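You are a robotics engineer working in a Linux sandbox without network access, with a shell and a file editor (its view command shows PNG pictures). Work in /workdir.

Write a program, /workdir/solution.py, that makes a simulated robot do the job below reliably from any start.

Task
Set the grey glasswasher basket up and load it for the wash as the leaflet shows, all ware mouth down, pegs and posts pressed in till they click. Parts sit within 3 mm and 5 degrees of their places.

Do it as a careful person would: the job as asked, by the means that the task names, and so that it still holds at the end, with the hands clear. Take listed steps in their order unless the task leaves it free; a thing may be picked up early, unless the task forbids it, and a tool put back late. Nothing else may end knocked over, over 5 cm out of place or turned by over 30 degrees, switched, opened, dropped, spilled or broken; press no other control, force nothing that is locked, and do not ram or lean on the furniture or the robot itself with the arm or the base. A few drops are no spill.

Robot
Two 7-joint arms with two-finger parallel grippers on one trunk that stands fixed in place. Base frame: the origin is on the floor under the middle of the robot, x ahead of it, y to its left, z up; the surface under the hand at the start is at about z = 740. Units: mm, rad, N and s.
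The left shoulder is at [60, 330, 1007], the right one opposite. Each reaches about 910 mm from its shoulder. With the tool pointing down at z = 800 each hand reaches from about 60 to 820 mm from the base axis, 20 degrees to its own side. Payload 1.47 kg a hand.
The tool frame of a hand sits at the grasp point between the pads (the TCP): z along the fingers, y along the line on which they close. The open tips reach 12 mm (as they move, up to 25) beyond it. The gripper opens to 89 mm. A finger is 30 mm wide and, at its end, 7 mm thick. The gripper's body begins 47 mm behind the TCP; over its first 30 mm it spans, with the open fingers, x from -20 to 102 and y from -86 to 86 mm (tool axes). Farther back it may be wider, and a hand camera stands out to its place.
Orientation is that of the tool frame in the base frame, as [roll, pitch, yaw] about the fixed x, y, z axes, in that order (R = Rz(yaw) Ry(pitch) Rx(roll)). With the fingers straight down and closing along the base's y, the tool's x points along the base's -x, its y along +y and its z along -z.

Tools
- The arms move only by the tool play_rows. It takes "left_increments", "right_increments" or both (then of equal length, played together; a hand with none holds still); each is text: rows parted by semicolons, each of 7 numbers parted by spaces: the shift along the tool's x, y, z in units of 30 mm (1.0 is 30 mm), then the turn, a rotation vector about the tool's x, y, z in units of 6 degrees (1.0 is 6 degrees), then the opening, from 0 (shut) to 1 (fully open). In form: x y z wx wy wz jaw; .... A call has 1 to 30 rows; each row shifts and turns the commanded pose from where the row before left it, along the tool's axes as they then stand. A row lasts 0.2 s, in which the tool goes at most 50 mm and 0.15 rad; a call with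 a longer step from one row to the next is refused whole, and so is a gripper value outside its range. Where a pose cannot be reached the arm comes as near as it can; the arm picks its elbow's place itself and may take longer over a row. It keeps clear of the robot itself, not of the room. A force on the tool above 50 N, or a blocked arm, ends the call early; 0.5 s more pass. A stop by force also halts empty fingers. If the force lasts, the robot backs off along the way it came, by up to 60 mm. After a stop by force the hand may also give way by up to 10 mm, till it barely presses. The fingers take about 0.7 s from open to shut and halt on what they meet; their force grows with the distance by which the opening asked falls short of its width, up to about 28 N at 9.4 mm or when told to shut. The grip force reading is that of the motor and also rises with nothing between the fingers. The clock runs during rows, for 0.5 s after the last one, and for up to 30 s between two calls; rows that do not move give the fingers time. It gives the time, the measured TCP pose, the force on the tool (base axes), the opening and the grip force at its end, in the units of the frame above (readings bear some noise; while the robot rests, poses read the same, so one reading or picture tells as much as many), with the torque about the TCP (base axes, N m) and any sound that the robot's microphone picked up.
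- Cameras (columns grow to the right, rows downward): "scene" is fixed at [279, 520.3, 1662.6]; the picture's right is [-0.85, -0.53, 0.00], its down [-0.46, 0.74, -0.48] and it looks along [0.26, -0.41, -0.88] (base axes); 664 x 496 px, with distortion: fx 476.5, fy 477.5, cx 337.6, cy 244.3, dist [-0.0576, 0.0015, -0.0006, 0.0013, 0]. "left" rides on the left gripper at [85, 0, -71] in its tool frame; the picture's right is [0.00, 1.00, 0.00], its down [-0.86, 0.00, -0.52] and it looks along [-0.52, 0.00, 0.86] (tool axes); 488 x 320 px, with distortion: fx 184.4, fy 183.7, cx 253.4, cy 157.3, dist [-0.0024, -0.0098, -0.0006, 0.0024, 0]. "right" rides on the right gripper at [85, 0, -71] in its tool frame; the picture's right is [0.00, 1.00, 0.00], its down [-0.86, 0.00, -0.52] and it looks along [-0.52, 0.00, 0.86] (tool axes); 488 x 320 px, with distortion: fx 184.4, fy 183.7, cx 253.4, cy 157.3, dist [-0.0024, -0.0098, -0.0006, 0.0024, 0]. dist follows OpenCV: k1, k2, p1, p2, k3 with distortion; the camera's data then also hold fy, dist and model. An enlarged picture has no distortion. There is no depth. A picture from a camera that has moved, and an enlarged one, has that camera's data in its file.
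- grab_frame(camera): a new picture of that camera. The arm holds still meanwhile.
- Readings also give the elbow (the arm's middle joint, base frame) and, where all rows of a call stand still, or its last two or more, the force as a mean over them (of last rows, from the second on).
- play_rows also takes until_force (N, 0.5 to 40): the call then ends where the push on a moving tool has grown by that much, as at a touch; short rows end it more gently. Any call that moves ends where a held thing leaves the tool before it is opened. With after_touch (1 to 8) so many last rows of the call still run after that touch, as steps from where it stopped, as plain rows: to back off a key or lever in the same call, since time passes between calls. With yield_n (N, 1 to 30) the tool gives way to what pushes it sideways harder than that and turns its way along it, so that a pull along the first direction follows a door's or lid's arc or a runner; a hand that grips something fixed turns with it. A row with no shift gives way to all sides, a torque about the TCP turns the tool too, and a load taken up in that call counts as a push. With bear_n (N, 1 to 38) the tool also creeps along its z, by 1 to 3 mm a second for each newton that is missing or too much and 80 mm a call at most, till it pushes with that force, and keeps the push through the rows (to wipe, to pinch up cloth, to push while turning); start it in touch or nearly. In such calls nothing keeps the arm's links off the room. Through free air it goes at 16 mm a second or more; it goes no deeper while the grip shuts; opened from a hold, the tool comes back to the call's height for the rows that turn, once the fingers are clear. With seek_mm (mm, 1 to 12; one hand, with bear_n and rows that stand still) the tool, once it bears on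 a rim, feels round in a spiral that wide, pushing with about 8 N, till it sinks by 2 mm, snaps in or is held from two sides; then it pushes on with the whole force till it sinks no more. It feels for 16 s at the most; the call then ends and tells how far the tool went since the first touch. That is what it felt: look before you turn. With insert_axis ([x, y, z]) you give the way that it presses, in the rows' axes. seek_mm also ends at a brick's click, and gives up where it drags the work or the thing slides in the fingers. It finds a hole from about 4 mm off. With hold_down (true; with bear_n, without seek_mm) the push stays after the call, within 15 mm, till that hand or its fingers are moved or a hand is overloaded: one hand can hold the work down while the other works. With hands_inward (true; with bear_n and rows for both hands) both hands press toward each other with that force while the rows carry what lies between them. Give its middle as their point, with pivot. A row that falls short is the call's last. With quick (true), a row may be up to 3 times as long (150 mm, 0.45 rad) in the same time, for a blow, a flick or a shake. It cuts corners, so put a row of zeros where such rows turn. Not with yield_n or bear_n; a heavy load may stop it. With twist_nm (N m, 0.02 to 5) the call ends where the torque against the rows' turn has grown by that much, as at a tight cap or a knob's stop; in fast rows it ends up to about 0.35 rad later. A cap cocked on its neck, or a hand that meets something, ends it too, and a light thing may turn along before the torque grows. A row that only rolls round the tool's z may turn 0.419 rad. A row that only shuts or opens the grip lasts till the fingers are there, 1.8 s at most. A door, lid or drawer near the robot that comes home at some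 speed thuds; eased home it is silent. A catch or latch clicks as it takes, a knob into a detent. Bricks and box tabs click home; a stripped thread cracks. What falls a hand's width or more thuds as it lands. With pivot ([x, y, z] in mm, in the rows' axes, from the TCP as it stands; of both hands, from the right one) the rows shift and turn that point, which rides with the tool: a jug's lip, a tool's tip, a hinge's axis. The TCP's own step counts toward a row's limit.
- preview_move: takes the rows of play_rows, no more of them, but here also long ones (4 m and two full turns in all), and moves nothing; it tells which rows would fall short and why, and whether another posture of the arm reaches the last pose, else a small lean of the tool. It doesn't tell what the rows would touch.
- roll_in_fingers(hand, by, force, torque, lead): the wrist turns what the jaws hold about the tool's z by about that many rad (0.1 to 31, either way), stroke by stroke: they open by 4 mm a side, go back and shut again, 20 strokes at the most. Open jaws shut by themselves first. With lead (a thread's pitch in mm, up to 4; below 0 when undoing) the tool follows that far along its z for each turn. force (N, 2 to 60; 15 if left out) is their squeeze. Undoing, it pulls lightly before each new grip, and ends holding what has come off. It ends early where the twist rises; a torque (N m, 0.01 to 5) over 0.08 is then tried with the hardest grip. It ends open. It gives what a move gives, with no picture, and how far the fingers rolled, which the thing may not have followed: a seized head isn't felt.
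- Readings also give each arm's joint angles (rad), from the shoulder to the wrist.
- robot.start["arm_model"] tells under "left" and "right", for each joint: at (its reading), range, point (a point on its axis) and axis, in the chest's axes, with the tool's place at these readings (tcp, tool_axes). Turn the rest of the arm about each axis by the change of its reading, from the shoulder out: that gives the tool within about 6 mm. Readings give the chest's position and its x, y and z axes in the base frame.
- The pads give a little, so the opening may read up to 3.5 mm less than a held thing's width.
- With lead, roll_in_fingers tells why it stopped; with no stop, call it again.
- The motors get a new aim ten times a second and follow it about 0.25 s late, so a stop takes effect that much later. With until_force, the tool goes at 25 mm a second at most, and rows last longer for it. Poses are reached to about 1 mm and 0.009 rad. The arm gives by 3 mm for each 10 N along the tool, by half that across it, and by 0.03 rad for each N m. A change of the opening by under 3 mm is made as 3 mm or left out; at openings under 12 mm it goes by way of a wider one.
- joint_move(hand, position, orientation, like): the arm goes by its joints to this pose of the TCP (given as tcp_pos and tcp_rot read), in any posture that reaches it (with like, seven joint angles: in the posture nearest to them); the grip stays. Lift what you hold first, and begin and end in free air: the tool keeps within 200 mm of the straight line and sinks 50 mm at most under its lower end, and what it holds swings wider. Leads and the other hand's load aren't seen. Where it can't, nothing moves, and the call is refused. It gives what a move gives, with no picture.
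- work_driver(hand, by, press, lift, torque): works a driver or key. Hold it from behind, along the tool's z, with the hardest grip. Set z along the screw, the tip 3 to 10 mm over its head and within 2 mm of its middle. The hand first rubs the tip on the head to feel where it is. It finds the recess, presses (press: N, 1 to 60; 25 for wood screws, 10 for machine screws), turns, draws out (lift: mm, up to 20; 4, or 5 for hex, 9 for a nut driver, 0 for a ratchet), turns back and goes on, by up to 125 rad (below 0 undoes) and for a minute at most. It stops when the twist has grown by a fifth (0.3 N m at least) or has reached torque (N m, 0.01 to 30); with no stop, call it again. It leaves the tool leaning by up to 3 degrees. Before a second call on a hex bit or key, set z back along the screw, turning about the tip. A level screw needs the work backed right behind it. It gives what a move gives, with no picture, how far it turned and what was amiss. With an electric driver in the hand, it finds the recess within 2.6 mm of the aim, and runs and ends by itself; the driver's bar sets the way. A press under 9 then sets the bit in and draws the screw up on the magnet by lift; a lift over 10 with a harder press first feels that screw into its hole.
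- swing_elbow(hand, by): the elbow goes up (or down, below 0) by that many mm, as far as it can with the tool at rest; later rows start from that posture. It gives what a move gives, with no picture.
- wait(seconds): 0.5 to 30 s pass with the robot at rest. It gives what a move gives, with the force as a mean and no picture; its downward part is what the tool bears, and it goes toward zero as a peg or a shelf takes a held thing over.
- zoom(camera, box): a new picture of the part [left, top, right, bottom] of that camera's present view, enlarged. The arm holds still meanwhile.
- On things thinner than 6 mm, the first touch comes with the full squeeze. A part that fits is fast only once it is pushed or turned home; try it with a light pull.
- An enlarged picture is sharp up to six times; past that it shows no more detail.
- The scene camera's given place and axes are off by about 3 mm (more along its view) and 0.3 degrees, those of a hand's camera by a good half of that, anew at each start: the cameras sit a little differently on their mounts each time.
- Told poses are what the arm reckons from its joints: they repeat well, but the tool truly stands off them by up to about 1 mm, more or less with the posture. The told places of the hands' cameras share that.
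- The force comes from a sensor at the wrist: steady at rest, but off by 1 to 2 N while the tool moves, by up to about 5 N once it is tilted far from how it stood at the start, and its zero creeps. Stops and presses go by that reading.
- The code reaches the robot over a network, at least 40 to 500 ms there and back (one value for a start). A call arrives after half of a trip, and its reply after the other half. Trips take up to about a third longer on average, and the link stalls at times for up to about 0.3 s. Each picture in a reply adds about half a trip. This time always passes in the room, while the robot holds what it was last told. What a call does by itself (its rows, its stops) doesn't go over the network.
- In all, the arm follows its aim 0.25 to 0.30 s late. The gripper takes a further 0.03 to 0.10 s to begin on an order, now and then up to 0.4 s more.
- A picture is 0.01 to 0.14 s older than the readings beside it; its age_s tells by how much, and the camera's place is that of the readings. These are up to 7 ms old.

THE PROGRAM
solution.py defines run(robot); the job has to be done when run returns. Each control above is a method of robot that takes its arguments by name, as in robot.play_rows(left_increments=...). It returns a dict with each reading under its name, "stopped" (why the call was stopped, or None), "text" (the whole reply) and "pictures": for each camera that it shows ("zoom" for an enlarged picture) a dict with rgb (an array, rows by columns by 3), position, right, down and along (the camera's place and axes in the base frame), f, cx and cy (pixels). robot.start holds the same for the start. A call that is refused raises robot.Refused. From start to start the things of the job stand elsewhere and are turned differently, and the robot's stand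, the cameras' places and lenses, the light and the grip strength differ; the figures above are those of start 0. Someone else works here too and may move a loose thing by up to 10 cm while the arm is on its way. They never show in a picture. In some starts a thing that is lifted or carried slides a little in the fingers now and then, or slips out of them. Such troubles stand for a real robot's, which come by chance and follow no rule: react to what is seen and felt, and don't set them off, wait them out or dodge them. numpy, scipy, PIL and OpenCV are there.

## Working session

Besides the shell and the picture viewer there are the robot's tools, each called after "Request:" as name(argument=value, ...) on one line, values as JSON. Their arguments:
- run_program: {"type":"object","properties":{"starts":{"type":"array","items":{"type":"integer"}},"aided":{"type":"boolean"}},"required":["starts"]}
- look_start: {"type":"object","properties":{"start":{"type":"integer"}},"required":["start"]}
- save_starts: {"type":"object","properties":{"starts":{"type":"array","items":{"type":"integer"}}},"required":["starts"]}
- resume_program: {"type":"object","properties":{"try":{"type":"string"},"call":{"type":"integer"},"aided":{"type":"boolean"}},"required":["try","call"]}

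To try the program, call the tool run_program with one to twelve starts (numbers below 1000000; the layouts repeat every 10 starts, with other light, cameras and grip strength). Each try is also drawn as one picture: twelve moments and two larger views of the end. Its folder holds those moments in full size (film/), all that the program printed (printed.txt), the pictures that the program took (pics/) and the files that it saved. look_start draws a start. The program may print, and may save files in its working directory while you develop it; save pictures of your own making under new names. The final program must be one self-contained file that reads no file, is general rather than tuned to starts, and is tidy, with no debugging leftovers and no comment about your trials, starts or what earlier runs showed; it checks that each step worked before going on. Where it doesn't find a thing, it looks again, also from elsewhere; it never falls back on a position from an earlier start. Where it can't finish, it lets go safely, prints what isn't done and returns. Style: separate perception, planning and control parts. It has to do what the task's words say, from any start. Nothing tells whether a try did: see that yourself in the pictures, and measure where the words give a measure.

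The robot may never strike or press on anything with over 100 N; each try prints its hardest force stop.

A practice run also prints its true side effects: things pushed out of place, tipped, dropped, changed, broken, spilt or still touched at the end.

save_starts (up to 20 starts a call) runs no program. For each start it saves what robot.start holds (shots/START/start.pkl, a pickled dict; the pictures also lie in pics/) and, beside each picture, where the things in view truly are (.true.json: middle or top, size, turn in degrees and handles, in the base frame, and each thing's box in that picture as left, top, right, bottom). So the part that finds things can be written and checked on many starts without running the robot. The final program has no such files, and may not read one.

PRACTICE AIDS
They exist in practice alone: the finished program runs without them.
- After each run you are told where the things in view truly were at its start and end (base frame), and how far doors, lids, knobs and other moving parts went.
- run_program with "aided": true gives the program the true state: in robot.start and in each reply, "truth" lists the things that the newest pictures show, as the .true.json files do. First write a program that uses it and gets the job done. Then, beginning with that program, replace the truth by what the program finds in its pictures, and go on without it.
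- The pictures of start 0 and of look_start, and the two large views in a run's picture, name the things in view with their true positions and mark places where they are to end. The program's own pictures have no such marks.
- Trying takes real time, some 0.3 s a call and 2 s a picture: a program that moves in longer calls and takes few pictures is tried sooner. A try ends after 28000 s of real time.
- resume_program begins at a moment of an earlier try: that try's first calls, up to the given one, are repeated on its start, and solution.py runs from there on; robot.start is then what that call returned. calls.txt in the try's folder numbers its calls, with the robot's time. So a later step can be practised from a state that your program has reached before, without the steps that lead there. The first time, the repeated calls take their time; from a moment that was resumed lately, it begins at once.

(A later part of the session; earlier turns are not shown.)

```bash
cd /workdir && wc -l src/*.py && cat src/10_geometry.py src/20_things.py
```

```text
   187 src/10_geometry.py
   205 src/20_things.py
   521 src/30_perception.py
   104 src/40_kinematics.py
   465 src/50_planning.py
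   218 src/60_control.py
   386 src/65_skills.py
   135 src/70_job.py
  2221 total
"""Set the glasswasher basket up and load it as its leaflet shows.

The file has five parts: geometry, the things of the job, perception, planning
and control, followed by the job itself. Units are mm, N and rad; a pose is a
4 x 4 matrix in the robot's base frame unless its name says otherwise.
"""
import copy
import itertools
from dataclasses import dataclass, field, replace
from functools import cached_property, lru_cache

import cv2
import numpy as np
from scipy import ndimage
from scipy.spatial.transform import Rotation

# =============================================================================
# Geometry
# =============================================================================

X, Y, Z = np.eye(3)
DEG = np.pi / 180


def unit(vector):
    vector = np.asarray(vector, float)
    return vector / np.maximum(np.linalg.norm(vector, axis=-1, keepdims=True), 1e-12)


def turn(rotvec):
    """Rotation matrix of a rotation vector."""
    return cv2.Rodrigues(np.asarray(rotvec, float))[0]


def rotvec_of(matrix):
    return Rotation.from_matrix(matrix).as_rotvec()


def angle_between(a, b):
    return float(np.arccos(np.clip(unit(a) @ unit(b), -1, 1)))


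def make_pose(origin=(0, 0, 0), axes=np.eye(3)):
    pose = np.eye(4)
    pose[:3, :3], pose[:3, 3] = axes, origin
    return pose


def axes_along(z_axis, x_hint=X):
    """Right-handed axes with the given z, and x as near to the hint as may be."""
    z = unit(z_axis)
    x = x_hint - z * (z @ x_hint)
    if np.linalg.norm(x) < 1e-3:
        x = np.cross(z, np.roll(x_hint, 1))
    x = unit(x)
    return np.column_stack([x, np.cross(z, x), z])


def pointing_down(yaw, tilt=0.0):
    """Tool axes with the camera towards `yaw`; a positive tilt lifts the camera."""
    return turn(Z * yaw) @ turn(X * np.pi) @ turn(Y * tilt)


def shifted(pose, offset):
    return make_pose(pose[:3, 3] + offset, pose[:3, :3])


def inverse(pose):
    return make_pose(-pose[:3, :3].T @ pose[:3, 3], pose[:3, :3].T)


def carry(pose, points):
    return np.asarray(points, float) @ pose[:3, :3].T + pose[:3, 3]


def yaw_of(pose):
    return float(np.arctan2(pose[1, 0], pose[0, 0]))


def pose_gap(a, b):
    """Distance and angle between two poses."""
    return (float(np.linalg.norm(a[:3, 3] - b[:3, 3])),
            float(np.linalg.norm(rotvec_of(a[:3, :3].T @ b[:3, :3]))))


def circle(radius, count, z=0.0):
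    angles = np.arange(count) * 2 * np.pi / count
    return np.column_stack([radius * np.cos(angles), radius * np.sin(angles), np.full(count, z)])


def lattice(*axes):
    """All combinations of the given coordinates, one to a row."""
    return np.stack(np.meshgrid(*axes, indexing="ij"), -1).reshape(-1, len(axes)).astype(float)


@dataclass
class Solid:
    """A box, or a cylinder about its own z, given by its middle and half sizes."""
    pose: np.ndarray
    half: np.ndarray
    round: bool = False

    @staticmethod
    def box(xs, ys, zs):
        limits = np.array([xs, ys, zs], float)
        return Solid(make_pose(limits.mean(1)), np.ptp(limits, axis=1) / 2)

    @staticmethod
    def rod(x, y, zs, radius):
        half = np.array([radius, radius, abs(zs[1] - zs[0]) / 2])
        return Solid(make_pose((x, y, np.mean(zs))), half, True)

    @cached_property
    def extent(self):
        return float(np.linalg.norm(self.half))

    @property
    def top(self):
        return self.corners()[:, 2].max()

    def at(self, pose):
        return Solid(pose @ self.pose, self.half, self.round)

    def grown(self, margin):
        return Solid(self.pose, self.half + margin, self.round)

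    def local(self, points):
        """The points in the solid's own frame, one to a column."""
        return self.pose[:3, :3].T @ (np.reshape(points, (-1, 3)) - self.pose[:3, 3]).T

    def corners(self):
        return carry(self.pose, lattice(*[(-h, h) for h in self.half]))

    def skin(self, spacing):
        """Points spread over the faces of the bounding box."""
        points = lattice(*[np.linspace(-h, h, int(np.ceil(2 * h / spacing)) + 1) for h in self.half])
        return carry(self.pose, points[(np.abs(points) > self.half - 1e-6).any(1)])

    def distance(self, points):
        """Signed distance of points from the surface."""
        local = np.abs(self.local(points))
        if self.round:
            local = np.stack([np.sqrt(local[0] ** 2 + local[1] ** 2), local[2]])
        over = local - self.half[-len(local):, None]
        signed = np.sqrt((np.maximum(over, 0) ** 2).sum(0)) + np.minimum(over.max(0), 0)
        return signed.reshape(np.shape(points)[:-1])

    def hides(self, eye, points, margin=0.0):
        """Whether the lines from the eye to the points pass through the solid."""
        start = self.local(eye)
        way = self.local(points) - start + 1e-9
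        half = self.half[:, None] + margin
        a, b = (-half - start) / way, (half - start) / way
        enter, leave = np.maximum(np.minimum(a, b).max(0), 0), np.minimum(np.maximum(a, b).min(0), 0.995)
        if self.round:
            square = (way[:2] ** 2).sum(0)
            nearest = -(way[:2] * start[:2]).sum(0) / square
            root = np.sqrt(np.maximum(nearest ** 2 - ((start[:2] ** 2).sum() - half[0] ** 2) / square, 0))
            enter, leave = np.maximum(enter, nearest - root), np.minimum(leave, nearest + root)
        return (enter < leave).reshape(np.shape(points)[:-1])


def bounding_ball(points):
    columns = np.ascontiguousarray(np.reshape(points, (-1, 3)).T)
    middle = (columns.min(1) + columns.max(1)) / 2
    return middle, np.sqrt(((columns - middle[:, None]) ** 2).sum(0).max())


def near_line(solids, start, end, distance):
    """The solids that may come within the distance of a straight line."""
    if not solids:
        return []
    offsets = np.array([solid.pose[:3, 3] for solid in solids]) - start
    way = end - start
    shares = np.clip(offsets @ way / (way @ way + 1e-9), 0, 1)
    gaps = np.linalg.norm(offsets - shares[:, None] * way, axis=1)
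    return [solid for solid, gap in zip(solids, gaps) if gap < solid.extent + distance]


def clearance(points, solids):
    """Distance of each point from the nearest of the solids."""
    result = np.full(points.shape[:-1], 1e3)
    for solid in solids:
        result = np.minimum(result, solid.distance(points))
    return result


# =============================================================================
# The things of the job and the gripper
# =============================================================================

@dataclass(eq=False)
class Kind:
    """The shape of a thing in its own frame, whose z points up once it is in place."""
    name: str
    colour: str
    solids: list
    pieces: list = field(default_factory=list)  # convex corner sets that make the silhouette
    marks: tuple = None                         # points on flat edges, and their outward directions
    profile: np.ndarray = None                  # z and radius of a round body, from the foot up
    stem: tuple = None                          # length and radius of the spigot under it

    @property
    def radius(self):
        return self.profile[:, 1].max()

    @property
    def height(self):
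        return self.profile[-1, 0]

    def radius_at(self, z):
        return np.interp(z, *self.profile.T)


@dataclass(eq=False)
class Thing:
    kind: Kind
    pose: np.ndarray
    score: float = 0.0

    @property
    def axis(self):
        return self.pose[:3, 2]

    @property
    def middle(self):
        return carry(self.pose, self.kind.solids[0].pose[:3, 3])

    @property
    def solids(self):
        return [solid.at(self.pose) for solid in self.kind.solids]

    @property
    def corners(self):
        return np.vstack([solid.corners() for solid in self.solids])

    def skin(self, spacing):
        return np.vstack([solid.skin(spacing) for solid in self.solids])

    def at(self, frame):
        return Thing(self.kind, frame @ self.pose, self.score)


def solids_of(things):
    return [solid for thing in things for solid in thing.solids]


def revolved(profile):
    return np.vstack([circle(radius, 40, z) for z, radius in profile])


def spigot_part(name, colour, profile, length, radius):
    """A peg or post; its origin is the middle of the shoulder."""
    stem = [(-length, radius - 1.5), (1.5 - length, radius), (0, radius)]
    solids = [Solid.rod(0, 0, (0, profile[-1][0]), profile[0][1]), Solid.rod(0, 0, (-length, 0), radius)]
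    return Kind(name, colour, solids, [revolved(profile), revolved(stem)],
                profile=np.array(profile, float), stem=(length, radius))


def ware(name, colour, height):
    """A tumbler, mouth down; its origin is the middle of the mouth."""
    profile = [(0, 29), (height - 5, 23.4), (height, 21.6)]
    levels = np.linspace(0, height, 4)
    solids = [Solid.rod(0, 0, levels[[k, k + 1]], np.interp(levels[k], *np.transpose(profile))) for k in (1, 0, 2)]
    return Kind(name, colour, solids, [revolved(profile)], profile=np.array(profile, float))


def divider(name, colour, length):
    """A divider along its x; its origin is the middle of the upper edge."""
    plate = Solid.box((-length / 2, length / 2), (-1.5, 1.5), (-DIVIDER_HEIGHT, 0))
    return Kind(name, colour, [plate], [plate.corners()])


def ring_marks(x, y, z, radius, outward=1):
    directions = circle(1, 32)
    return directions * radius + (x, y, z), directions * outward


def line_marks(start, end, outward, spacing=4.0):
    count = int(np.linalg.norm(np.subtract(end, start)) / spacing)
    return np.linspace(start, end, count), np.tile(np.array(outward, float), (count, 1))


def joined(marks):
    return tuple(np.vstack(column) for column in zip(*marks))


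TABLE_GUESS = 740.0
SAFE_HEIGHT = 135.0     # over the table: clear of all that stands on it but the leaflet
CARRYING_HEIGHT = 104.0
TRAY_HEIGHT = 4.0
DIVIDER_HEIGHT = 46.0
BASKET_HEIGHT = 50.0
BASKET_DEPTH = 42.0
POST_SOCKETS = [(115.0, 121.0), (115.0, -121.0), (-115.0, 121.0), (-115.0, -121.0)]
PEG_SOCKETS = [(70.0, 123.6), (0.0, 123.6), (-70.0, 123.6)]


def basket_kind():
    """The basket; its origin is the middle of the rim, the peg sockets lie towards +y."""
    depth = (-BASKET_HEIGHT, 0)
    solids = [Solid.box((-110, 110), (-116, 116), (-BASKET_HEIGHT, -BASKET_DEPTH))]
    marks = []
    for side in (-1, 1):
        solids += [Solid.box((side * 105, side * 110), (-116, 116), depth),
                   Solid.box((-110, 110), (side * 111, side * 116), depth)]
        for offset, outward in ((0, -side), (5.1, side)):
            x, y = side * (105 + offset), side * (111 + offset)
            marks += [line_marks((x, -102, 0), (x, 102, 0), outward * X),
                      line_marks((-96, y, 0), (96, y, 0), outward * Y)]
    for sockets, outer, bore, chamfer in ((POST_SOCKETS, 11.9, 6.2, 2.0), (PEG_SOCKETS, 8.3, 4.2, 1.5)):
        for x, y in sockets:
            solids.append(Solid.rod(x, y, depth, outer))
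            marks += [ring_marks(x, y, 0, outer), ring_marks(x, y, -chamfer, bore, -1)]
    return Kind("basket", "light", solids, marks=joined(marks))


FLOOR_GIVE = 1.5        # fingertips may come this much nearer to a floor than to anything else
HOLDER_HEIGHT = 8.0
HOLDER_POST_CUPS = [(-57.3, y) for y in (-87.0, -29.0, 29.0, 87.0)]
HOLDER_PEG_CUPS = [(-115.5, y) for y in (-58.0, 0.0, 58.0)]


def holder_kind():
    """The board the parts come on; its origin lies on the plate under the nearest divider."""
    solids = [Solid.box((-138, 168), (-112, 112), (-HOLDER_HEIGHT, -FLOOR_GIVE))]
    solids += [Solid.box((x - 6, x + 6), (y - 8, y + 8), (0, 13)) for x in (0, 50, 100, 150) for y in (-79, 79)]
    marks = []
    for cups, outer, bore, top in ((HOLDER_POST_CUPS, 10.8, 6.8, 15.5), (HOLDER_PEG_CUPS, 7.9, 4.8, 12.5)):
        for x, y in cups:
            solids.append(Solid.rod(x, y, (0, top), outer))
            marks += [ring_marks(x, y, top, outer), ring_marks(x, y, top - 1, bore, -1)]
    return Kind("holder", "light", solids, marks=joined(marks))


BASKET = basket_kind()
HOLDER = holder_kind()
LONG_DIVIDER = divider("long divider", "blue", 221)
CROSS_DIVIDER = divider("cross divider", "yellow", 209)
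DIVIDERS = [LONG_DIVIDER, CROSS_DIVIDER]
PEGS = [spigot_part(f"{colour} peg", colour, [(0, 9), (17.5, 9), (22, 5.5)], 12, 3.85)
        for colour in ("red", "green", "orange")]
POST = spigot_part("post", "dark", [(0, 11), (51, 11), (56, 7.7)], 14, 5.85)
WARE = [ware("red beaker", "red", 76), ware("green glass", "green", 80), ware("amber glass", "orange", 74)]

LEAFLET_LEAN = 18 * DEG
CANISTER_HEIGHT = 108.0

PAD_HALF_WIDTH = 16.0
FULL_OPENING = 88.9
APPROACH = 55.0
CAMERA_PLACE = np.array([85.0, 0.0, -71.0])
CAMERA_AXIS = np.array([-0.518, 0.0, 0.855])


def tip_reach(opening):
    """How far the fingertips stand beyond the TCP; they swing on links 55 mm long."""
    return np.sqrt(55.0 ** 2 - (opening / 2 - 9) ** 2) - 29.9


def finger_solids(opening):
    """Pad, rib and knuckle of both fingers, in the tool frame."""
    tip, face = tip_reach(opening), opening / 2
    sizes = ((PAD_HALF_WIDTH, 6.5, 42, 0), (8.5, 13, 42, 6), (14.5, 17, 54, 40))
    return [Solid.box((-half, half), (side * face, side * (face + thick)), (tip - back, tip - front))
            for half, thick, back, front in sizes for side in (-1, 1)]


def body_solids(opening):
    """Finger links, housing, camera and wrist, in the tool frame."""
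    tip, face = tip_reach(opening), opening / 2
    links = [Solid.box((-14.5, 14.5), (side * (face + 8), side * (face + reach)), (tip - back, tip - front))
             for reach, back, front in ((30, 66, 48), (42, 100, 58)) for side in (-1, 1)]
    return links + [Solid.box((-32, 32), (-54, 54), (-150, -47)), Solid.box((-58, -30), (-22, 22), (-122, -82)),
                    Solid.box((30, 88), (-8, 8), (-130, -102)), Solid.box((-45, 45), (-45, 45), (-290, -150))]


CAMERA_SOLID = Solid.box((72, 109), (-16, 16), (-102, -65))


def open_fingers_kind():
    """The outline of the open fingers as their own camera sees it, laid into the planes of the pads."""
    edges = (((-10, 10.35), (12, 10.35), (0, 1)), ((-14.5, 6), (-14.5, -20), (-1, 0)),
             ((25.15, -4), (25.15, -15), (1, 0)), ((19.2, 5.4), (23.5, 0.4), (0.76, 0.65)))
    marks = [line_marks((*start, side * FULL_OPENING / 2), (*end, side * FULL_OPENING / 2), (*outward, 0), 0.7)
             for start, end, outward in edges for side in (-1, 1)]
    return Kind("fingers", "dark", [Solid.box((-1, 1), (-1, 1), (-1, 1))], marks=joined(marks))


OPEN_FINGERS = Thing(open_fingers_kind(), make_pose(axes=turn(X * np.pi / 2)))
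```

```bash
cd /workdir && cat src/30_perception.py
```

```text
# =============================================================================
# Perception
# =============================================================================

HUES = {"red": (357, 13), "orange": (24, 13), "yellow": (45, 11), "green": (135, 45), "blue": (222, 25)}


def white_balance(pictures):
    """Channel gains that make the mostly grey room grey."""
    pixels = np.vstack([picture["rgb"][::3, ::3].reshape(-1, 3) for picture in pictures]).astype(float)
    pixels = pixels[(pixels.min(1) > 35) & (pixels.max(1) < 225)]
    if not len(pixels):
        return np.ones(3)
    return 1 / np.median(pixels / pixels.mean(1, keepdims=True), axis=0)


class View:
    """A picture, the camera that took it, and the parts of the robot that were in its way."""

    def __init__(self, picture, gains=np.ones(3), mount_error=np.zeros(3), blockers=()):
        self.rgb = (picture["rgb"] * gains).astype(np.float32)
        self.axes = unit([picture[key] for key in ("right", "down", "along")])
        self.eye = np.asarray(picture["position"], float) + mount_error @ self.axes
        self.focal = np.array([picture["f"], picture.get("fy", picture["f"])])
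        self.centre = np.array([picture["cx"], picture["cy"]])
        self.lens = picture.get("dist")
        self.size = np.array(self.rgb.shape[1::-1])
        self.blockers = list(blockers)
        self._images = {}

    def depth(self, points):
        return (points - self.eye) @ self.axes[2]

    def pixel_size(self, points):
        """Millimetres to a pixel at these points."""
        return np.maximum(self.depth(points), 1.0) / self.focal[0]

    def project(self, points):
        local = (points - self.eye) @ self.axes.T
        flat = np.clip(local[..., :2] / np.maximum(local[..., 2:], 1.0), -2, 2)
        if self.lens is not None:
            k1, k2, p1, p2, k3 = self.lens
            x, y = flat[..., 0], flat[..., 1]
            r2 = np.minimum(x * x + y * y, 3.0)
            gain = 1 + r2 * (k1 + r2 * (k2 + r2 * k3))
            flat = np.stack([x * gain + 2 * p1 * x * y + p2 * (r2 + 2 * x * x),
                             y * gain + p1 * (r2 + 2 * y * y) + 2 * p2 * x * y], -1)
        return flat * self.focal + self.centre

    def sees(self, points, blockers=(), margin=0.0):
        """Which points lie in the picture and are not hidden by the robot or the given solids."""
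        pixels = self.project(points)
        inside = (pixels > 2) & (pixels < self.size - 3)
        seen = (self.depth(points) > 20) & inside[..., 0] & inside[..., 1]
        if seen.any():
            points = points[seen]
            screens = near_line(self.blockers + list(blockers), self.eye, *bounding_ball(points))
            if screens:
                seen[seen] = ~np.any([solid.hides(self.eye, points, margin) for solid in screens], 0)
        return seen

    @staticmethod
    def sample(image, pixels):
        return ndimage.map_coordinates(image, [pixels[..., 1], pixels[..., 0]], order=1, mode="nearest")

    def _cached(self, key, make):
        if key not in self._images:
            self._images[key] = make()
        return self._images[key]

    @cached_property
    def smooth(self):
        return cv2.GaussianBlur(self.rgb, (0, 0), 0.8)

    @cached_property
    def channels(self):
        return cv2.split(self.smooth)

    @cached_property
    def light(self):
        return np.log(self.smooth.mean(2) + 12)

    def likeness(self, colour):
        """An image that is high on things of this colour."""
        def make():
            if colour in ("light", "dark"):
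                return self.light if colour == "light" else -self.light
            hue = cv2.cvtColor(self.smooth, cv2.COLOR_RGB2HSV)[..., 0]
            middle, width = HUES[colour]
            off = np.abs((hue - middle + 180) % 360 - 180) / width
            return self.saturation * np.clip((1.25 - off) * 2, 0, 1)
        return self._cached(("likeness", colour), make)

    @cached_property
    def saturation(self):
        top = self.smooth.max(2)
        return (top - self.smooth.min(2)) / (top + 10)

    def blobs(self, colour, width):
        """An image that is high on patches of this colour that are about so many pixels wide."""
        narrow, wide = (int(np.clip(share * width, 3, 400)) | 1 for share in (0.45, 2.4))

        def make():
            image = self.likeness(colour)
            if colour == "dark":
                image = np.maximum(image, np.percentile(image, 30)) - np.maximum(self.saturation - 0.3, 0) * 2
            image = cv2.morphologyEx(image.astype(np.float32), cv2.MORPH_OPEN, np.ones((narrow, narrow), np.uint8))
            return cv2.morphologyEx(image, cv2.MORPH_TOPHAT, np.ones((wide, wide), np.uint8))
        return self._cached(("blobs", colour, wide), make)

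    def mask(self, colour, pixel_size):
        """The pixels of this colour; dark means darker than what lies round a post."""
        def make():
            if colour != "dark":
                return self.likeness(colour) > 0.3
            span = int(np.clip(50 / pixel_size, 5, 400)) | 1
            grey = np.minimum(self.light, np.percentile(self.light, 70))
            around = cv2.morphologyEx(grey, cv2.MORPH_CLOSE, np.ones((span, span), np.uint8))
            return (around - self.light > 0.3) & (self.saturation < 0.45)
        return self._cached(("mask", colour), make)

    def inset(self, colour, points):
        """How many millimetres inside the coloured area each point appears; negative outside."""
        sizes = self.pixel_size(points)

        def make():
            mask = self.mask(colour, float(np.median(sizes))).astype(np.uint8)
            mask = cv2.morphologyEx(mask, cv2.MORPH_CLOSE, np.ones((3, 3), np.uint8))
            return (cv2.distanceTransform(mask, cv2.DIST_L2, 5) - cv2.distanceTransform(1 - mask, cv2.DIST_L2, 5)
                    - (mask - np.float32(0.5)))
        return self.sample(self._cached(("inset", colour), make), self.project(points)) * sizes

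    def from_above(self, image, xs, ys, z):
        """The image laid flat on a level plane, and where the plane is in sight."""
        points = lattice(xs, ys, [z]).reshape(len(xs), len(ys), 3)
        return self.sample(image, self.project(points)), self.sees(points)


# --- Fitting a shape to the edges in pictures --------------------------------

def outline(view, thing):
    """Points on the thing's visible edges, with their outward normals in the picture."""
    if thing.kind.marks is not None:
        points = carry(thing.pose, thing.kind.marks[0])
        outward = thing.kind.marks[1] @ thing.pose[:3, :3].T
        pixels = view.project(points)
        along = view.project(points + 0.1 * np.cross(thing.axis, outward)) - pixels
        normals = unit(along[:, ::-1] * (1, -1))
        return points, normals * np.sign(((view.project(points + 0.1 * outward) - pixels) * normals).sum(1))[:, None]
    hulls = []
    for piece in thing.kind.pieces:
        corners = carry(thing.pose, piece)
        pixels = view.project(corners)
        order = cv2.convexHull(pixels.astype(np.float32), returnPoints=False)[:, 0]
        hulls.append((corners[order], pixels[order]))
    all_points, all_normals = [], []
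    for corners, pixels in hulls:
        ways = np.roll(corners, -1, 0) - corners
        sides = np.roll(pixels, -1, 0) - pixels
        lengths = np.linalg.norm(sides, axis=1) * view.pixel_size(corners)
        spacing = np.clip(lengths.sum() / 150, 1.0, 2.0)
        ends = np.cumsum(lengths)
        places = np.arange(spacing / 2, ends[-1], spacing)
        side = np.searchsorted(ends, places)
        points = corners[side] + ways[side] * (1 - (ends[side] - places) / lengths[side])[:, None]
        normals = unit(sides[side, ::-1] * (1, -1))
        normals *= np.sign(((pixels[side] - pixels.mean(0)) * normals).sum(1))[:, None]
        probes = view.project(points) + normals * (0.7 / view.pixel_size(points))[:, None]
        keep = np.ones(len(points), bool)
        for _, other in hulls:
            if other is not pixels:
                keep &= ~inside_hull(other, probes)
        all_points.append(points[keep])
        all_normals.append(normals[keep])
    return np.vstack(all_points), np.vstack(all_normals)


def inside_hull(hull, pixels):
    sides = np.roll(hull, -1, 0) - hull
    ways = pixels[:, None] - hull
    turns = sides[:, 0] * ways[..., 1] - sides[:, 1] * ways[..., 0]
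    return (turns >= 0).all(1) | (turns <= 0).all(1)


def find_edges(view, thing, reach, blockers):
    """Look across the outline for the true edges.

    Returns the outline points in sight, their normals, how far outside of each
    the edge lies (mm), and how clear it is (0 to 1).
    """
    points, normals = outline(view, thing)
    seen = view.sees(points, blockers, 0.3)
    points, normals = points[seen], normals[seen]
    if not len(points):
        return points, normals, np.zeros(0), np.zeros(0)
    sizes = view.pixel_size(points)
    span = max(reach / np.median(sizes), 2.0)
    stride = max(0.5, span / 24)
    lag = max(1, round(1.0 / stride))
    steps = np.arange(-np.ceil(span / stride) - lag, np.ceil(span / stride) + lag + 1) * stride
    pixels = view.project(points)[:, None] + normals[:, None] * steps[:, None]

    def drop(image):
        profile = view.sample(image, pixels)
        return profile[:, :-2 * lag] - profile[:, 2 * lag:]

    colour = thing.kind.colour
    slope = drop(view.likeness(colour))
    if colour in HUES:
        slope = slope + 0.4 * np.abs(drop(view.light)) * (slope > 0.01)
    else:
        slope = np.maximum(slope, -0.4 * slope)
    steps = steps[lag:-lag]
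    each = np.arange(len(points))
    best = (slope * (1 - 0.4 * (steps / steps[-1]) ** 2)).argmax(1)
    clear = np.clip((slope[each, best] - 0.02) / 0.06, 0, 1) * (best > 0) * (best < len(steps) - 1)
    # Blur leaves an edge in place only in the plain colour values, so these give its exact place.
    change = np.stack([drop(channel) for channel in view.channels], -1)
    change = (change * unit(change[each, best])[:, None]).sum(-1)
    best = (change * (np.abs(steps - steps[best, None]) <= max(1.6, stride))).argmax(1)
    weights = np.maximum(change - 0.6 * change[each, best, None], 0)
    weights *= np.abs(steps - steps[best, None]) <= max(1.6, stride)
    return points, normals, (weights * steps).sum(1) / np.maximum(weights.sum(1), 1e-9) * sizes, clear


SURE = 0.65         # the share of an outline that has to be found for a thing to count as seen
LOOSE = (20, 20, 20, 0.5, 0.5, 0.5)
LEVEL = (20, 20, 20, 1e-4, 1e-4, 0.5)
UPRIGHT = (20, 20, 2, 1e-4, 1e-4, 0.5)


def fit(thing, views, freedom=LOOSE, frame=np.eye(3), reaches=(4, 3, 2, 1.2, 0.8), blockers=()):
    """Move a thing till its outline lies on the edges in all views.

    `freedom` tells how far it may be off in shift and turn along the axes of
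    `frame`. The score of the result is the share of its outline found.
    """
    pivot, pose = thing.middle, thing.pose
    stiffness, gone = np.diag(1 / np.square(freedom)), np.zeros(6)
    for reach in reaches:
        rows, targets, weights, scales = [], [], [], []
        for view in views:
            points, normals, offsets, clear = find_edges(view, Thing(thing.kind, pose), reach, blockers)
            if not len(points):
                continue
            pixels, sizes = view.project(points), view.pixel_size(points)
            slopes = np.column_stack([((view.project(points + 0.1 * axis) - pixels) * normals).sum(1)
                                      for axis in np.eye(3)]) * (10 * sizes[:, None])
            rows.append(np.hstack([slopes @ frame, np.cross(points - pivot, slopes) @ frame]))
            targets.append(offsets)
            weights.append(clear * min(1.0, 120 / len(points)) / (0.6 + 4 * sizes ** 2))
            scales.append(np.maximum(reach / 3, 0.7 * sizes))
        if not rows:
            return Thing(thing.kind, pose, 0.0)
        rows, targets, weights, scales = map(np.concatenate, (rows, targets, weights, scales))
        step = np.zeros(6)
        for widen in (3, 1.5, 1, 1):
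            robust = weights / (1 + ((rows @ step - targets) / (widen * scales)) ** 2) ** 2
            step = np.linalg.solve(rows.T * robust @ rows + stiffness, rows.T * robust @ targets - stiffness @ gone)
        spin = turn(frame @ step[3:])
        pose = make_pose(pivot + frame @ step[:3] + spin @ (pose[:3, 3] - pivot), spin @ pose[:3, :3])
        pivot, gone = pivot + frame @ step[:3], gone + step
    result = Thing(thing.kind, pose)
    result.score = support(result, views, blockers)
    return result


def support(thing, views, blockers=()):
    """The share of the outline in sight that has a clear edge close by."""
    found, total = 0.0, 0
    for view in views:
        points, _, offsets, clear = find_edges(view, thing, 2.5, blockers)
        found += (clear * (np.abs(offsets) < 0.8 + 0.6 * view.pixel_size(points))).sum()
        total += len(points)
    return found / max(total, 25)


SHIFT_ONLY = (10, 10, 10, 1e-5, 1e-5, 1e-5)


def measure_mount(view, tool):
    """How far the camera stands off its told place, in its own axes, judged by the open fingers."""
    told = OPEN_FINGERS.at(tool)
    view.blockers = []
    seen = fit(told, [view], SHIFT_ONLY, reaches=(4, 3, 2, 1.2, 0.8, 0.6))
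    return view.axes @ (told.pose - seen.pose)[:3, 3] if seen.score > 0.75 else None


def register(view, landmark, blockers):
    """Shift the view so that it agrees with the landmark; tells whether the landmark is there."""
    seen = fit(landmark, [view], (2, 2, 0.7, 1e-5, 1e-5, 1e-5), view.axes.T, (3, 2, 1.2, 0.8), blockers)
    shift = (landmark.pose - seen.pose)[:3, 3]
    if seen.score < 0.55 or np.linalg.norm(shift) > 3.5:
        return False
    view.eye = view.eye + shift
    return True


def find_in_hand(guess, tool, views, blockers):
    """A held thing, which may have slid or swung between the pads; None if it can't be made out."""
    pads = tool @ make_pose(Z * 12)
    best = Thing(guess.kind, guess.pose, 0.0)
    for swing, aside, along in itertools.product((0, -0.2, 0.2, -0.45, 0.45), (0, -8, 8), (0, 8, -8, 16)):
        start = guess.at(pads @ make_pose((aside, 0, along), turn(Y * swing)) @ inverse(pads))
        seen = fit(start, views, (8, 1.5, 8, 0.05, 0.3, 0.05), tool[:3, :3], (5, 4, 3, 2, 1.2, 0.8), blockers)
        best = max(best, seen, key=lambda thing: thing.score)
        if best.score > SURE:
            return best
    return best if best.score > 0.5 else None


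# --- Finding things without a guess ------------------------------------------

def match_marks(kind, views, xs, ys, heights, yaws, step=2.0):
    """Search level planes for the light rims of the basket or the holder."""
    points, outward = kind.marks
    half = int(np.abs(points[:, :2]).max() * 1.5 / step) + 2
    xs, ys = (np.arange(low - half * step, high + half * step, step) for low, high in (xs, ys))
    best = (-np.inf, None)
    for z in heights:
        total, count = np.zeros((len(xs), len(ys)), np.float32), 1e-3
        for view in views:
            flat, seen = view.from_above(view.light, xs, ys, z + points[:, 2].max())
            ridges = cv2.morphologyEx(flat, cv2.MORPH_TOPHAT, np.ones((5, 5), np.uint8))
            total, count = total + np.minimum(ridges, 0.4) * seen, count + seen
        ridges = (total / count).astype(np.float32)
        for yaw in yaws:
            template = np.zeros((2 * half + 1, 2 * half + 1), np.float32)
            for inset, weight in ((2.3, 1), (-2.5, -1)):
                cells = np.rint((points - inset * outward) @ turn(Z * yaw).T / step).astype(int) + half
                np.add.at(template, (cells[:, 0], cells[:, 1]), weight / len(points))
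            response = cv2.matchTemplate(ridges, template, cv2.TM_CCORR)
            i, j = np.unravel_index(response.argmax(), response.shape)
            if response[i, j] > best[0]:
                best = (response[i, j], make_pose((xs[i + half], ys[j + half], z), turn(Z * yaw)))
    return Thing(kind, best[1])


def find_dividers(kind, views, xs, ys, top):
    """Dividers that stand with their upper edge at the given height, best first."""
    xs, ys = np.arange(*xs, 1.5), np.arange(*ys, 1.5)
    votes = np.ones((len(xs), len(ys)))
    counts = np.zeros_like(votes)
    for view in views:
        flat, seen = view.from_above(view.likeness(kind.colour), xs, ys, top - 1)
        votes = np.where(seen, np.minimum(votes, flat), votes)
        counts += seen
    mask = cv2.dilate(((votes > 0.2) & (counts > 0)).astype(np.uint8), np.ones((5, 5), np.uint8))
    labels, count = ndimage.label(mask)
    length = 2 * kind.solids[0].half[0]
    found = []
    for label in range(1, count + 1):
        cells = np.argwhere(labels == label)
        points = np.column_stack([xs[cells[:, 0]], ys[cells[:, 1]]])
        middle, size, angle = cv2.minAreaRect(points.astype(np.float32))
        if not (0.7 * length < max(size) < 1.3 * length and min(size) < 45):
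            continue
        axes = turn(Z * (angle + (90 if size[1] > size[0] else 0)) * DEG)
        guesses = [Thing(kind, make_pose(np.array([*middle, top]) + axes[:, 1] * aside, axes))
                   for aside in np.arange(-min(size) / 2, min(size) / 2 + 1, 4)]
        found.append(max((fit(guess, views, (20, 20, 1, 0.01, 0.005, 0.5), axes, (6, 4, 2, 1.2))
                          for guess in guesses), key=lambda thing: thing.score))
    return sorted((thing for thing in found if thing.score > 0.45), key=lambda thing: -thing.score)


def holder_under(dividers, views):
    """The holder, from the dividers that stand in it: the long ones in its first two pairs of clips."""
    guesses = []
    for divider in dividers:
        axes = turn(Z * (yaw_of(divider.pose) % np.pi - np.pi / 2))
        for x in (0, 50) if divider.kind is LONG_DIVIDER else (100, 150):
            guesses.append(make_pose(divider.pose[:3, 3] - Z * DIVIDER_HEIGHT - x * axes[:, 0], axes))
    blockers = [solid for divider in dividers for solid in divider.solids]
    agreed = max(guesses, key=lambda pose: sum(pose_gap(pose, other)[0] < 12 for other in guesses))
    return fit(Thing(HOLDER, agreed), views, (3, 3, 0.1, 1e-4, 1e-4, 0.01), reaches=(3, 2, 1.5), blockers=blockers)


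def spine(kind):
    """Heights and radii of a row of balls that fill a round thing."""
    length, stem_radius = kind.stem or (0, 0)
    heights = np.linspace(0, kind.height, 9)[1:-1]
    radii = np.minimum(kind.radius_at(heights), np.minimum(heights, kind.height - heights))
    if length:
        heights = np.r_[-length * 0.8, -length * 0.45, heights]
        radii = np.r_[length * 0.2, stem_radius, radii]
    return heights, radii


def spread_directions(tilts, spacing):
    """Unit vectors at the given angles from the vertical."""
    return np.vstack([circle(np.sin(tilt), max(1, int(2 * np.pi * np.sin(tilt) / spacing)), np.cos(tilt))
                      for tilt in np.multiply(tilts, DEG)])


LYING_OR_STANDING = spread_directions([0, 70, 90, 110, 180], 10 * DEG)
ANY_DIRECTION = spread_directions(range(0, 181, 15), 17 * DEG)


def misfit(kind, views, points, radii, blockers=()):
    """How far balls at these points stick out of the kind's colour, and how many views see them."""
    total, count = np.zeros(points.shape[:-1]), np.zeros(points.shape[:-1])
    for view in views:
        seen = view.sees(points, blockers)
        out = np.clip(radii - view.inset(kind.colour, points), 0, 1.2 * kind.radius) / kind.radius
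        total, count = total + seen * out ** 2, count + seen
    return np.where(count > 0, total / np.maximum(count, 1), 0.15), count


def coloured_share(thing, views, blockers=()):
    """How much of the thing's length shows its colour; the stem, which look-alikes lack, counts most."""
    heights, _ = spine(thing.kind)
    points = thing.pose[:3, 3] + heights[:, None] * thing.axis
    weights = np.array([view.sees(points, blockers) for view in views]) * np.where(heights < 0, 2, 1)
    inside = np.array([view.inset(thing.kind.colour, points) > -0.5 * view.pixel_size(points) for view in views])
    return (weights * inside).sum() / max(weights.sum(), 1)


def blob_strength(views, colour, width, points, blockers=()):
    """How plainly the views agree on a patch of this colour and width at the points, and how many see them."""
    strengths = np.full((len(views), len(points)), np.inf)
    for strength, view in zip(strengths, views):
        seen = view.sees(points, blockers)
        if seen.any():
            image = view.blobs(colour, width / np.median(view.pixel_size(points[seen])))
            strength[seen] = view.sample(image, view.project(points[seen]))
    count = np.isfinite(strengths).sum(0)
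    weakest = np.sort(strengths, 0)[:2]
    weakest = np.where(np.isfinite(weakest), weakest, 0).mean(0)
    return np.where(count > 0, weakest, 0), count


def find_round(kind, views, xs, ys, heights, directions, freedom=LOOSE, tries=8, blockers=(), taken=()):
    """Pegs, posts or ware with their middles in the given ranges and outside the taken solids, best first."""
    step = kind.radius / 4
    seeds = lattice(np.arange(*xs, step), np.arange(*ys, step), heights)
    seeds = seeds[np.any([view.inset(kind.colour, seeds) > 0.3 * kind.radius for view in views], 0)]
    seeds = seeds[clearance(seeds, taken) > 0.3 * kind.radius]
    if not len(seeds):
        return []
    along, radii = spine(kind)
    strength = blob_strength(views, kind.colour, 2 * kind.radius, seeds, blockers)[0]
    strength *= np.clip(1 - 2 * misfit(kind, views, seeds, radii.max(), blockers)[0], 0, 1)
    seeds = seeds[np.argsort(-strength)[:(strength > 0.08).sum()]]
    slides = kind.height / 2 + np.linspace(-1, 1, 11) * (kind.height / 2 - 0.6 * kind.radius)
    reaches = np.array([4, 3, 2, 1.2, 0.8]) * (kind.radius / 10) ** 0.6
    found = []
    for _ in range(tries):
        if not len(seeds):
            break
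        gaps = np.linalg.norm(seeds[:, :2] - seeds[0, :2], axis=1)
        nearby = seeds[gaps < 2.5 * step][:8]
        origins = (nearby[:, None, None] - slides[:, None, None] * directions).reshape(-1, 3)
        axes = np.tile(directions, (len(nearby) * len(slides), 1))
        middles = origins[:, 2] + axes[:, 2] * kind.height / 2
        keep = (middles > min(heights) - 2) & (middles < max(heights) + 2)
        origins, axes = origins[keep], axes[keep]
        costs = misfit(kind, views, origins[:, None] + along[:, None] * axes[:, None], radii, blockers)[0].mean(1)
        trials = []
        while len(trials) < 4 and costs.min() < 0.2:
            k = costs.argmin()
            trials.append(fit(Thing(kind, make_pose(origins[k], axes_along(axes[k]))), views, freedom,
                              reaches=reaches, blockers=blockers))
            trials[-1].score *= coloured_share(trials[-1], views, blockers)
            costs[(axes @ axes[k] > 0.85) & (np.linalg.norm(origins - origins[k], axis=1) < kind.radius)] = np.inf
        best = max(trials, key=lambda thing: thing.score, default=None)
        spent = gaps < kind.radius
        if best is not None and best.score > 0.4:
            spent |= clearance(seeds, best.solids) < 0.3 * kind.radius
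            found.append(best)
        seeds = seeds[~spent]
    return without_overlaps(found)


def find_leaflet(views, xs, ys, table):
    """The leaflet as a leaning slab, from the bright edge along its foot."""
    xs, ys = np.arange(*xs, 3.0), np.arange(*ys, 3.0)
    total, count = 0, 0
    for view in views:
        flat, seen = view.from_above(view.light, xs, ys, table)
        seen = seen[:-4] & seen[4:]
        total, count = total + seen * (flat[4:] - flat[:-4] > 0.3), count + seen
    cells = np.argwhere(total > 0.6 * count)
    points = np.column_stack([xs[cells[:, 0]] + 6, ys[cells[:, 1]], np.full(len(cells), table)])
    best = (200, None)
    for yaw in np.arange(-25, 25.1, 1.0) * DEG:
        local = points @ turn(Z * yaw)
        counts, edges = np.histogram(local[:, 0], np.arange(0, 1500, 3))
        counts = np.convolve(counts, np.ones(3), "same")
        if counts.max() > best[0]:
            ahead = edges[counts.argmax()] + 1.5
            aside = np.sort(local[np.abs(local[:, 0] - ahead) < 5, 1])
            dense = aside[:-40][aside[40:] - aside[:-40] < 60]
            if len(dense):
                best = (counts.max(), make_pose(turn(Z * yaw) @ (ahead, dense[0], table), turn(Z * yaw)))
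    if best[1] is None:
        return []
    return [Solid.box((-3, 60), (-8, 600), (0, 310)).at(best[1] @ make_pose(axes=turn(Y * LEAFLET_LEAN)))]


def find_canisters(views, xs, ys, table):
    """The space taken by the canisters beside the work and by what stands behind them, from the blue cap."""
    spots = lattice(np.arange(*xs, 3.0), np.arange(*ys, 3.0), [table + CANISTER_HEIGHT])
    insets = np.array([np.where(view.sees(spots), view.inset("blue", spots), np.inf) for view in views]).min(0)
    insets[np.isinf(insets)] = 0
    if insets.max() < 9:
        return []
    cap = make_pose(spots[insets.argmax()] - Z * CANISTER_HEIGHT)
    return [Solid.box((-42, 42), (-400, 48), (0, CANISTER_HEIGHT)).at(cap),
            Solid.box((115, 400), (-400, 0), (0, 300)).at(cap)]


def without_overlaps(things):
    """The best-scoring things that do not stand in each other."""
    kept = []
    for thing in sorted(things, key=lambda thing: -thing.score):
        core = thing.pose[:3, 3] + spine(thing.kind)[0][:, None] * thing.axis
        if all(clearance(core, other.solids).min() > 0.3 * thing.kind.radius for other in kept):
            kept.append(thing)
    return kept
```

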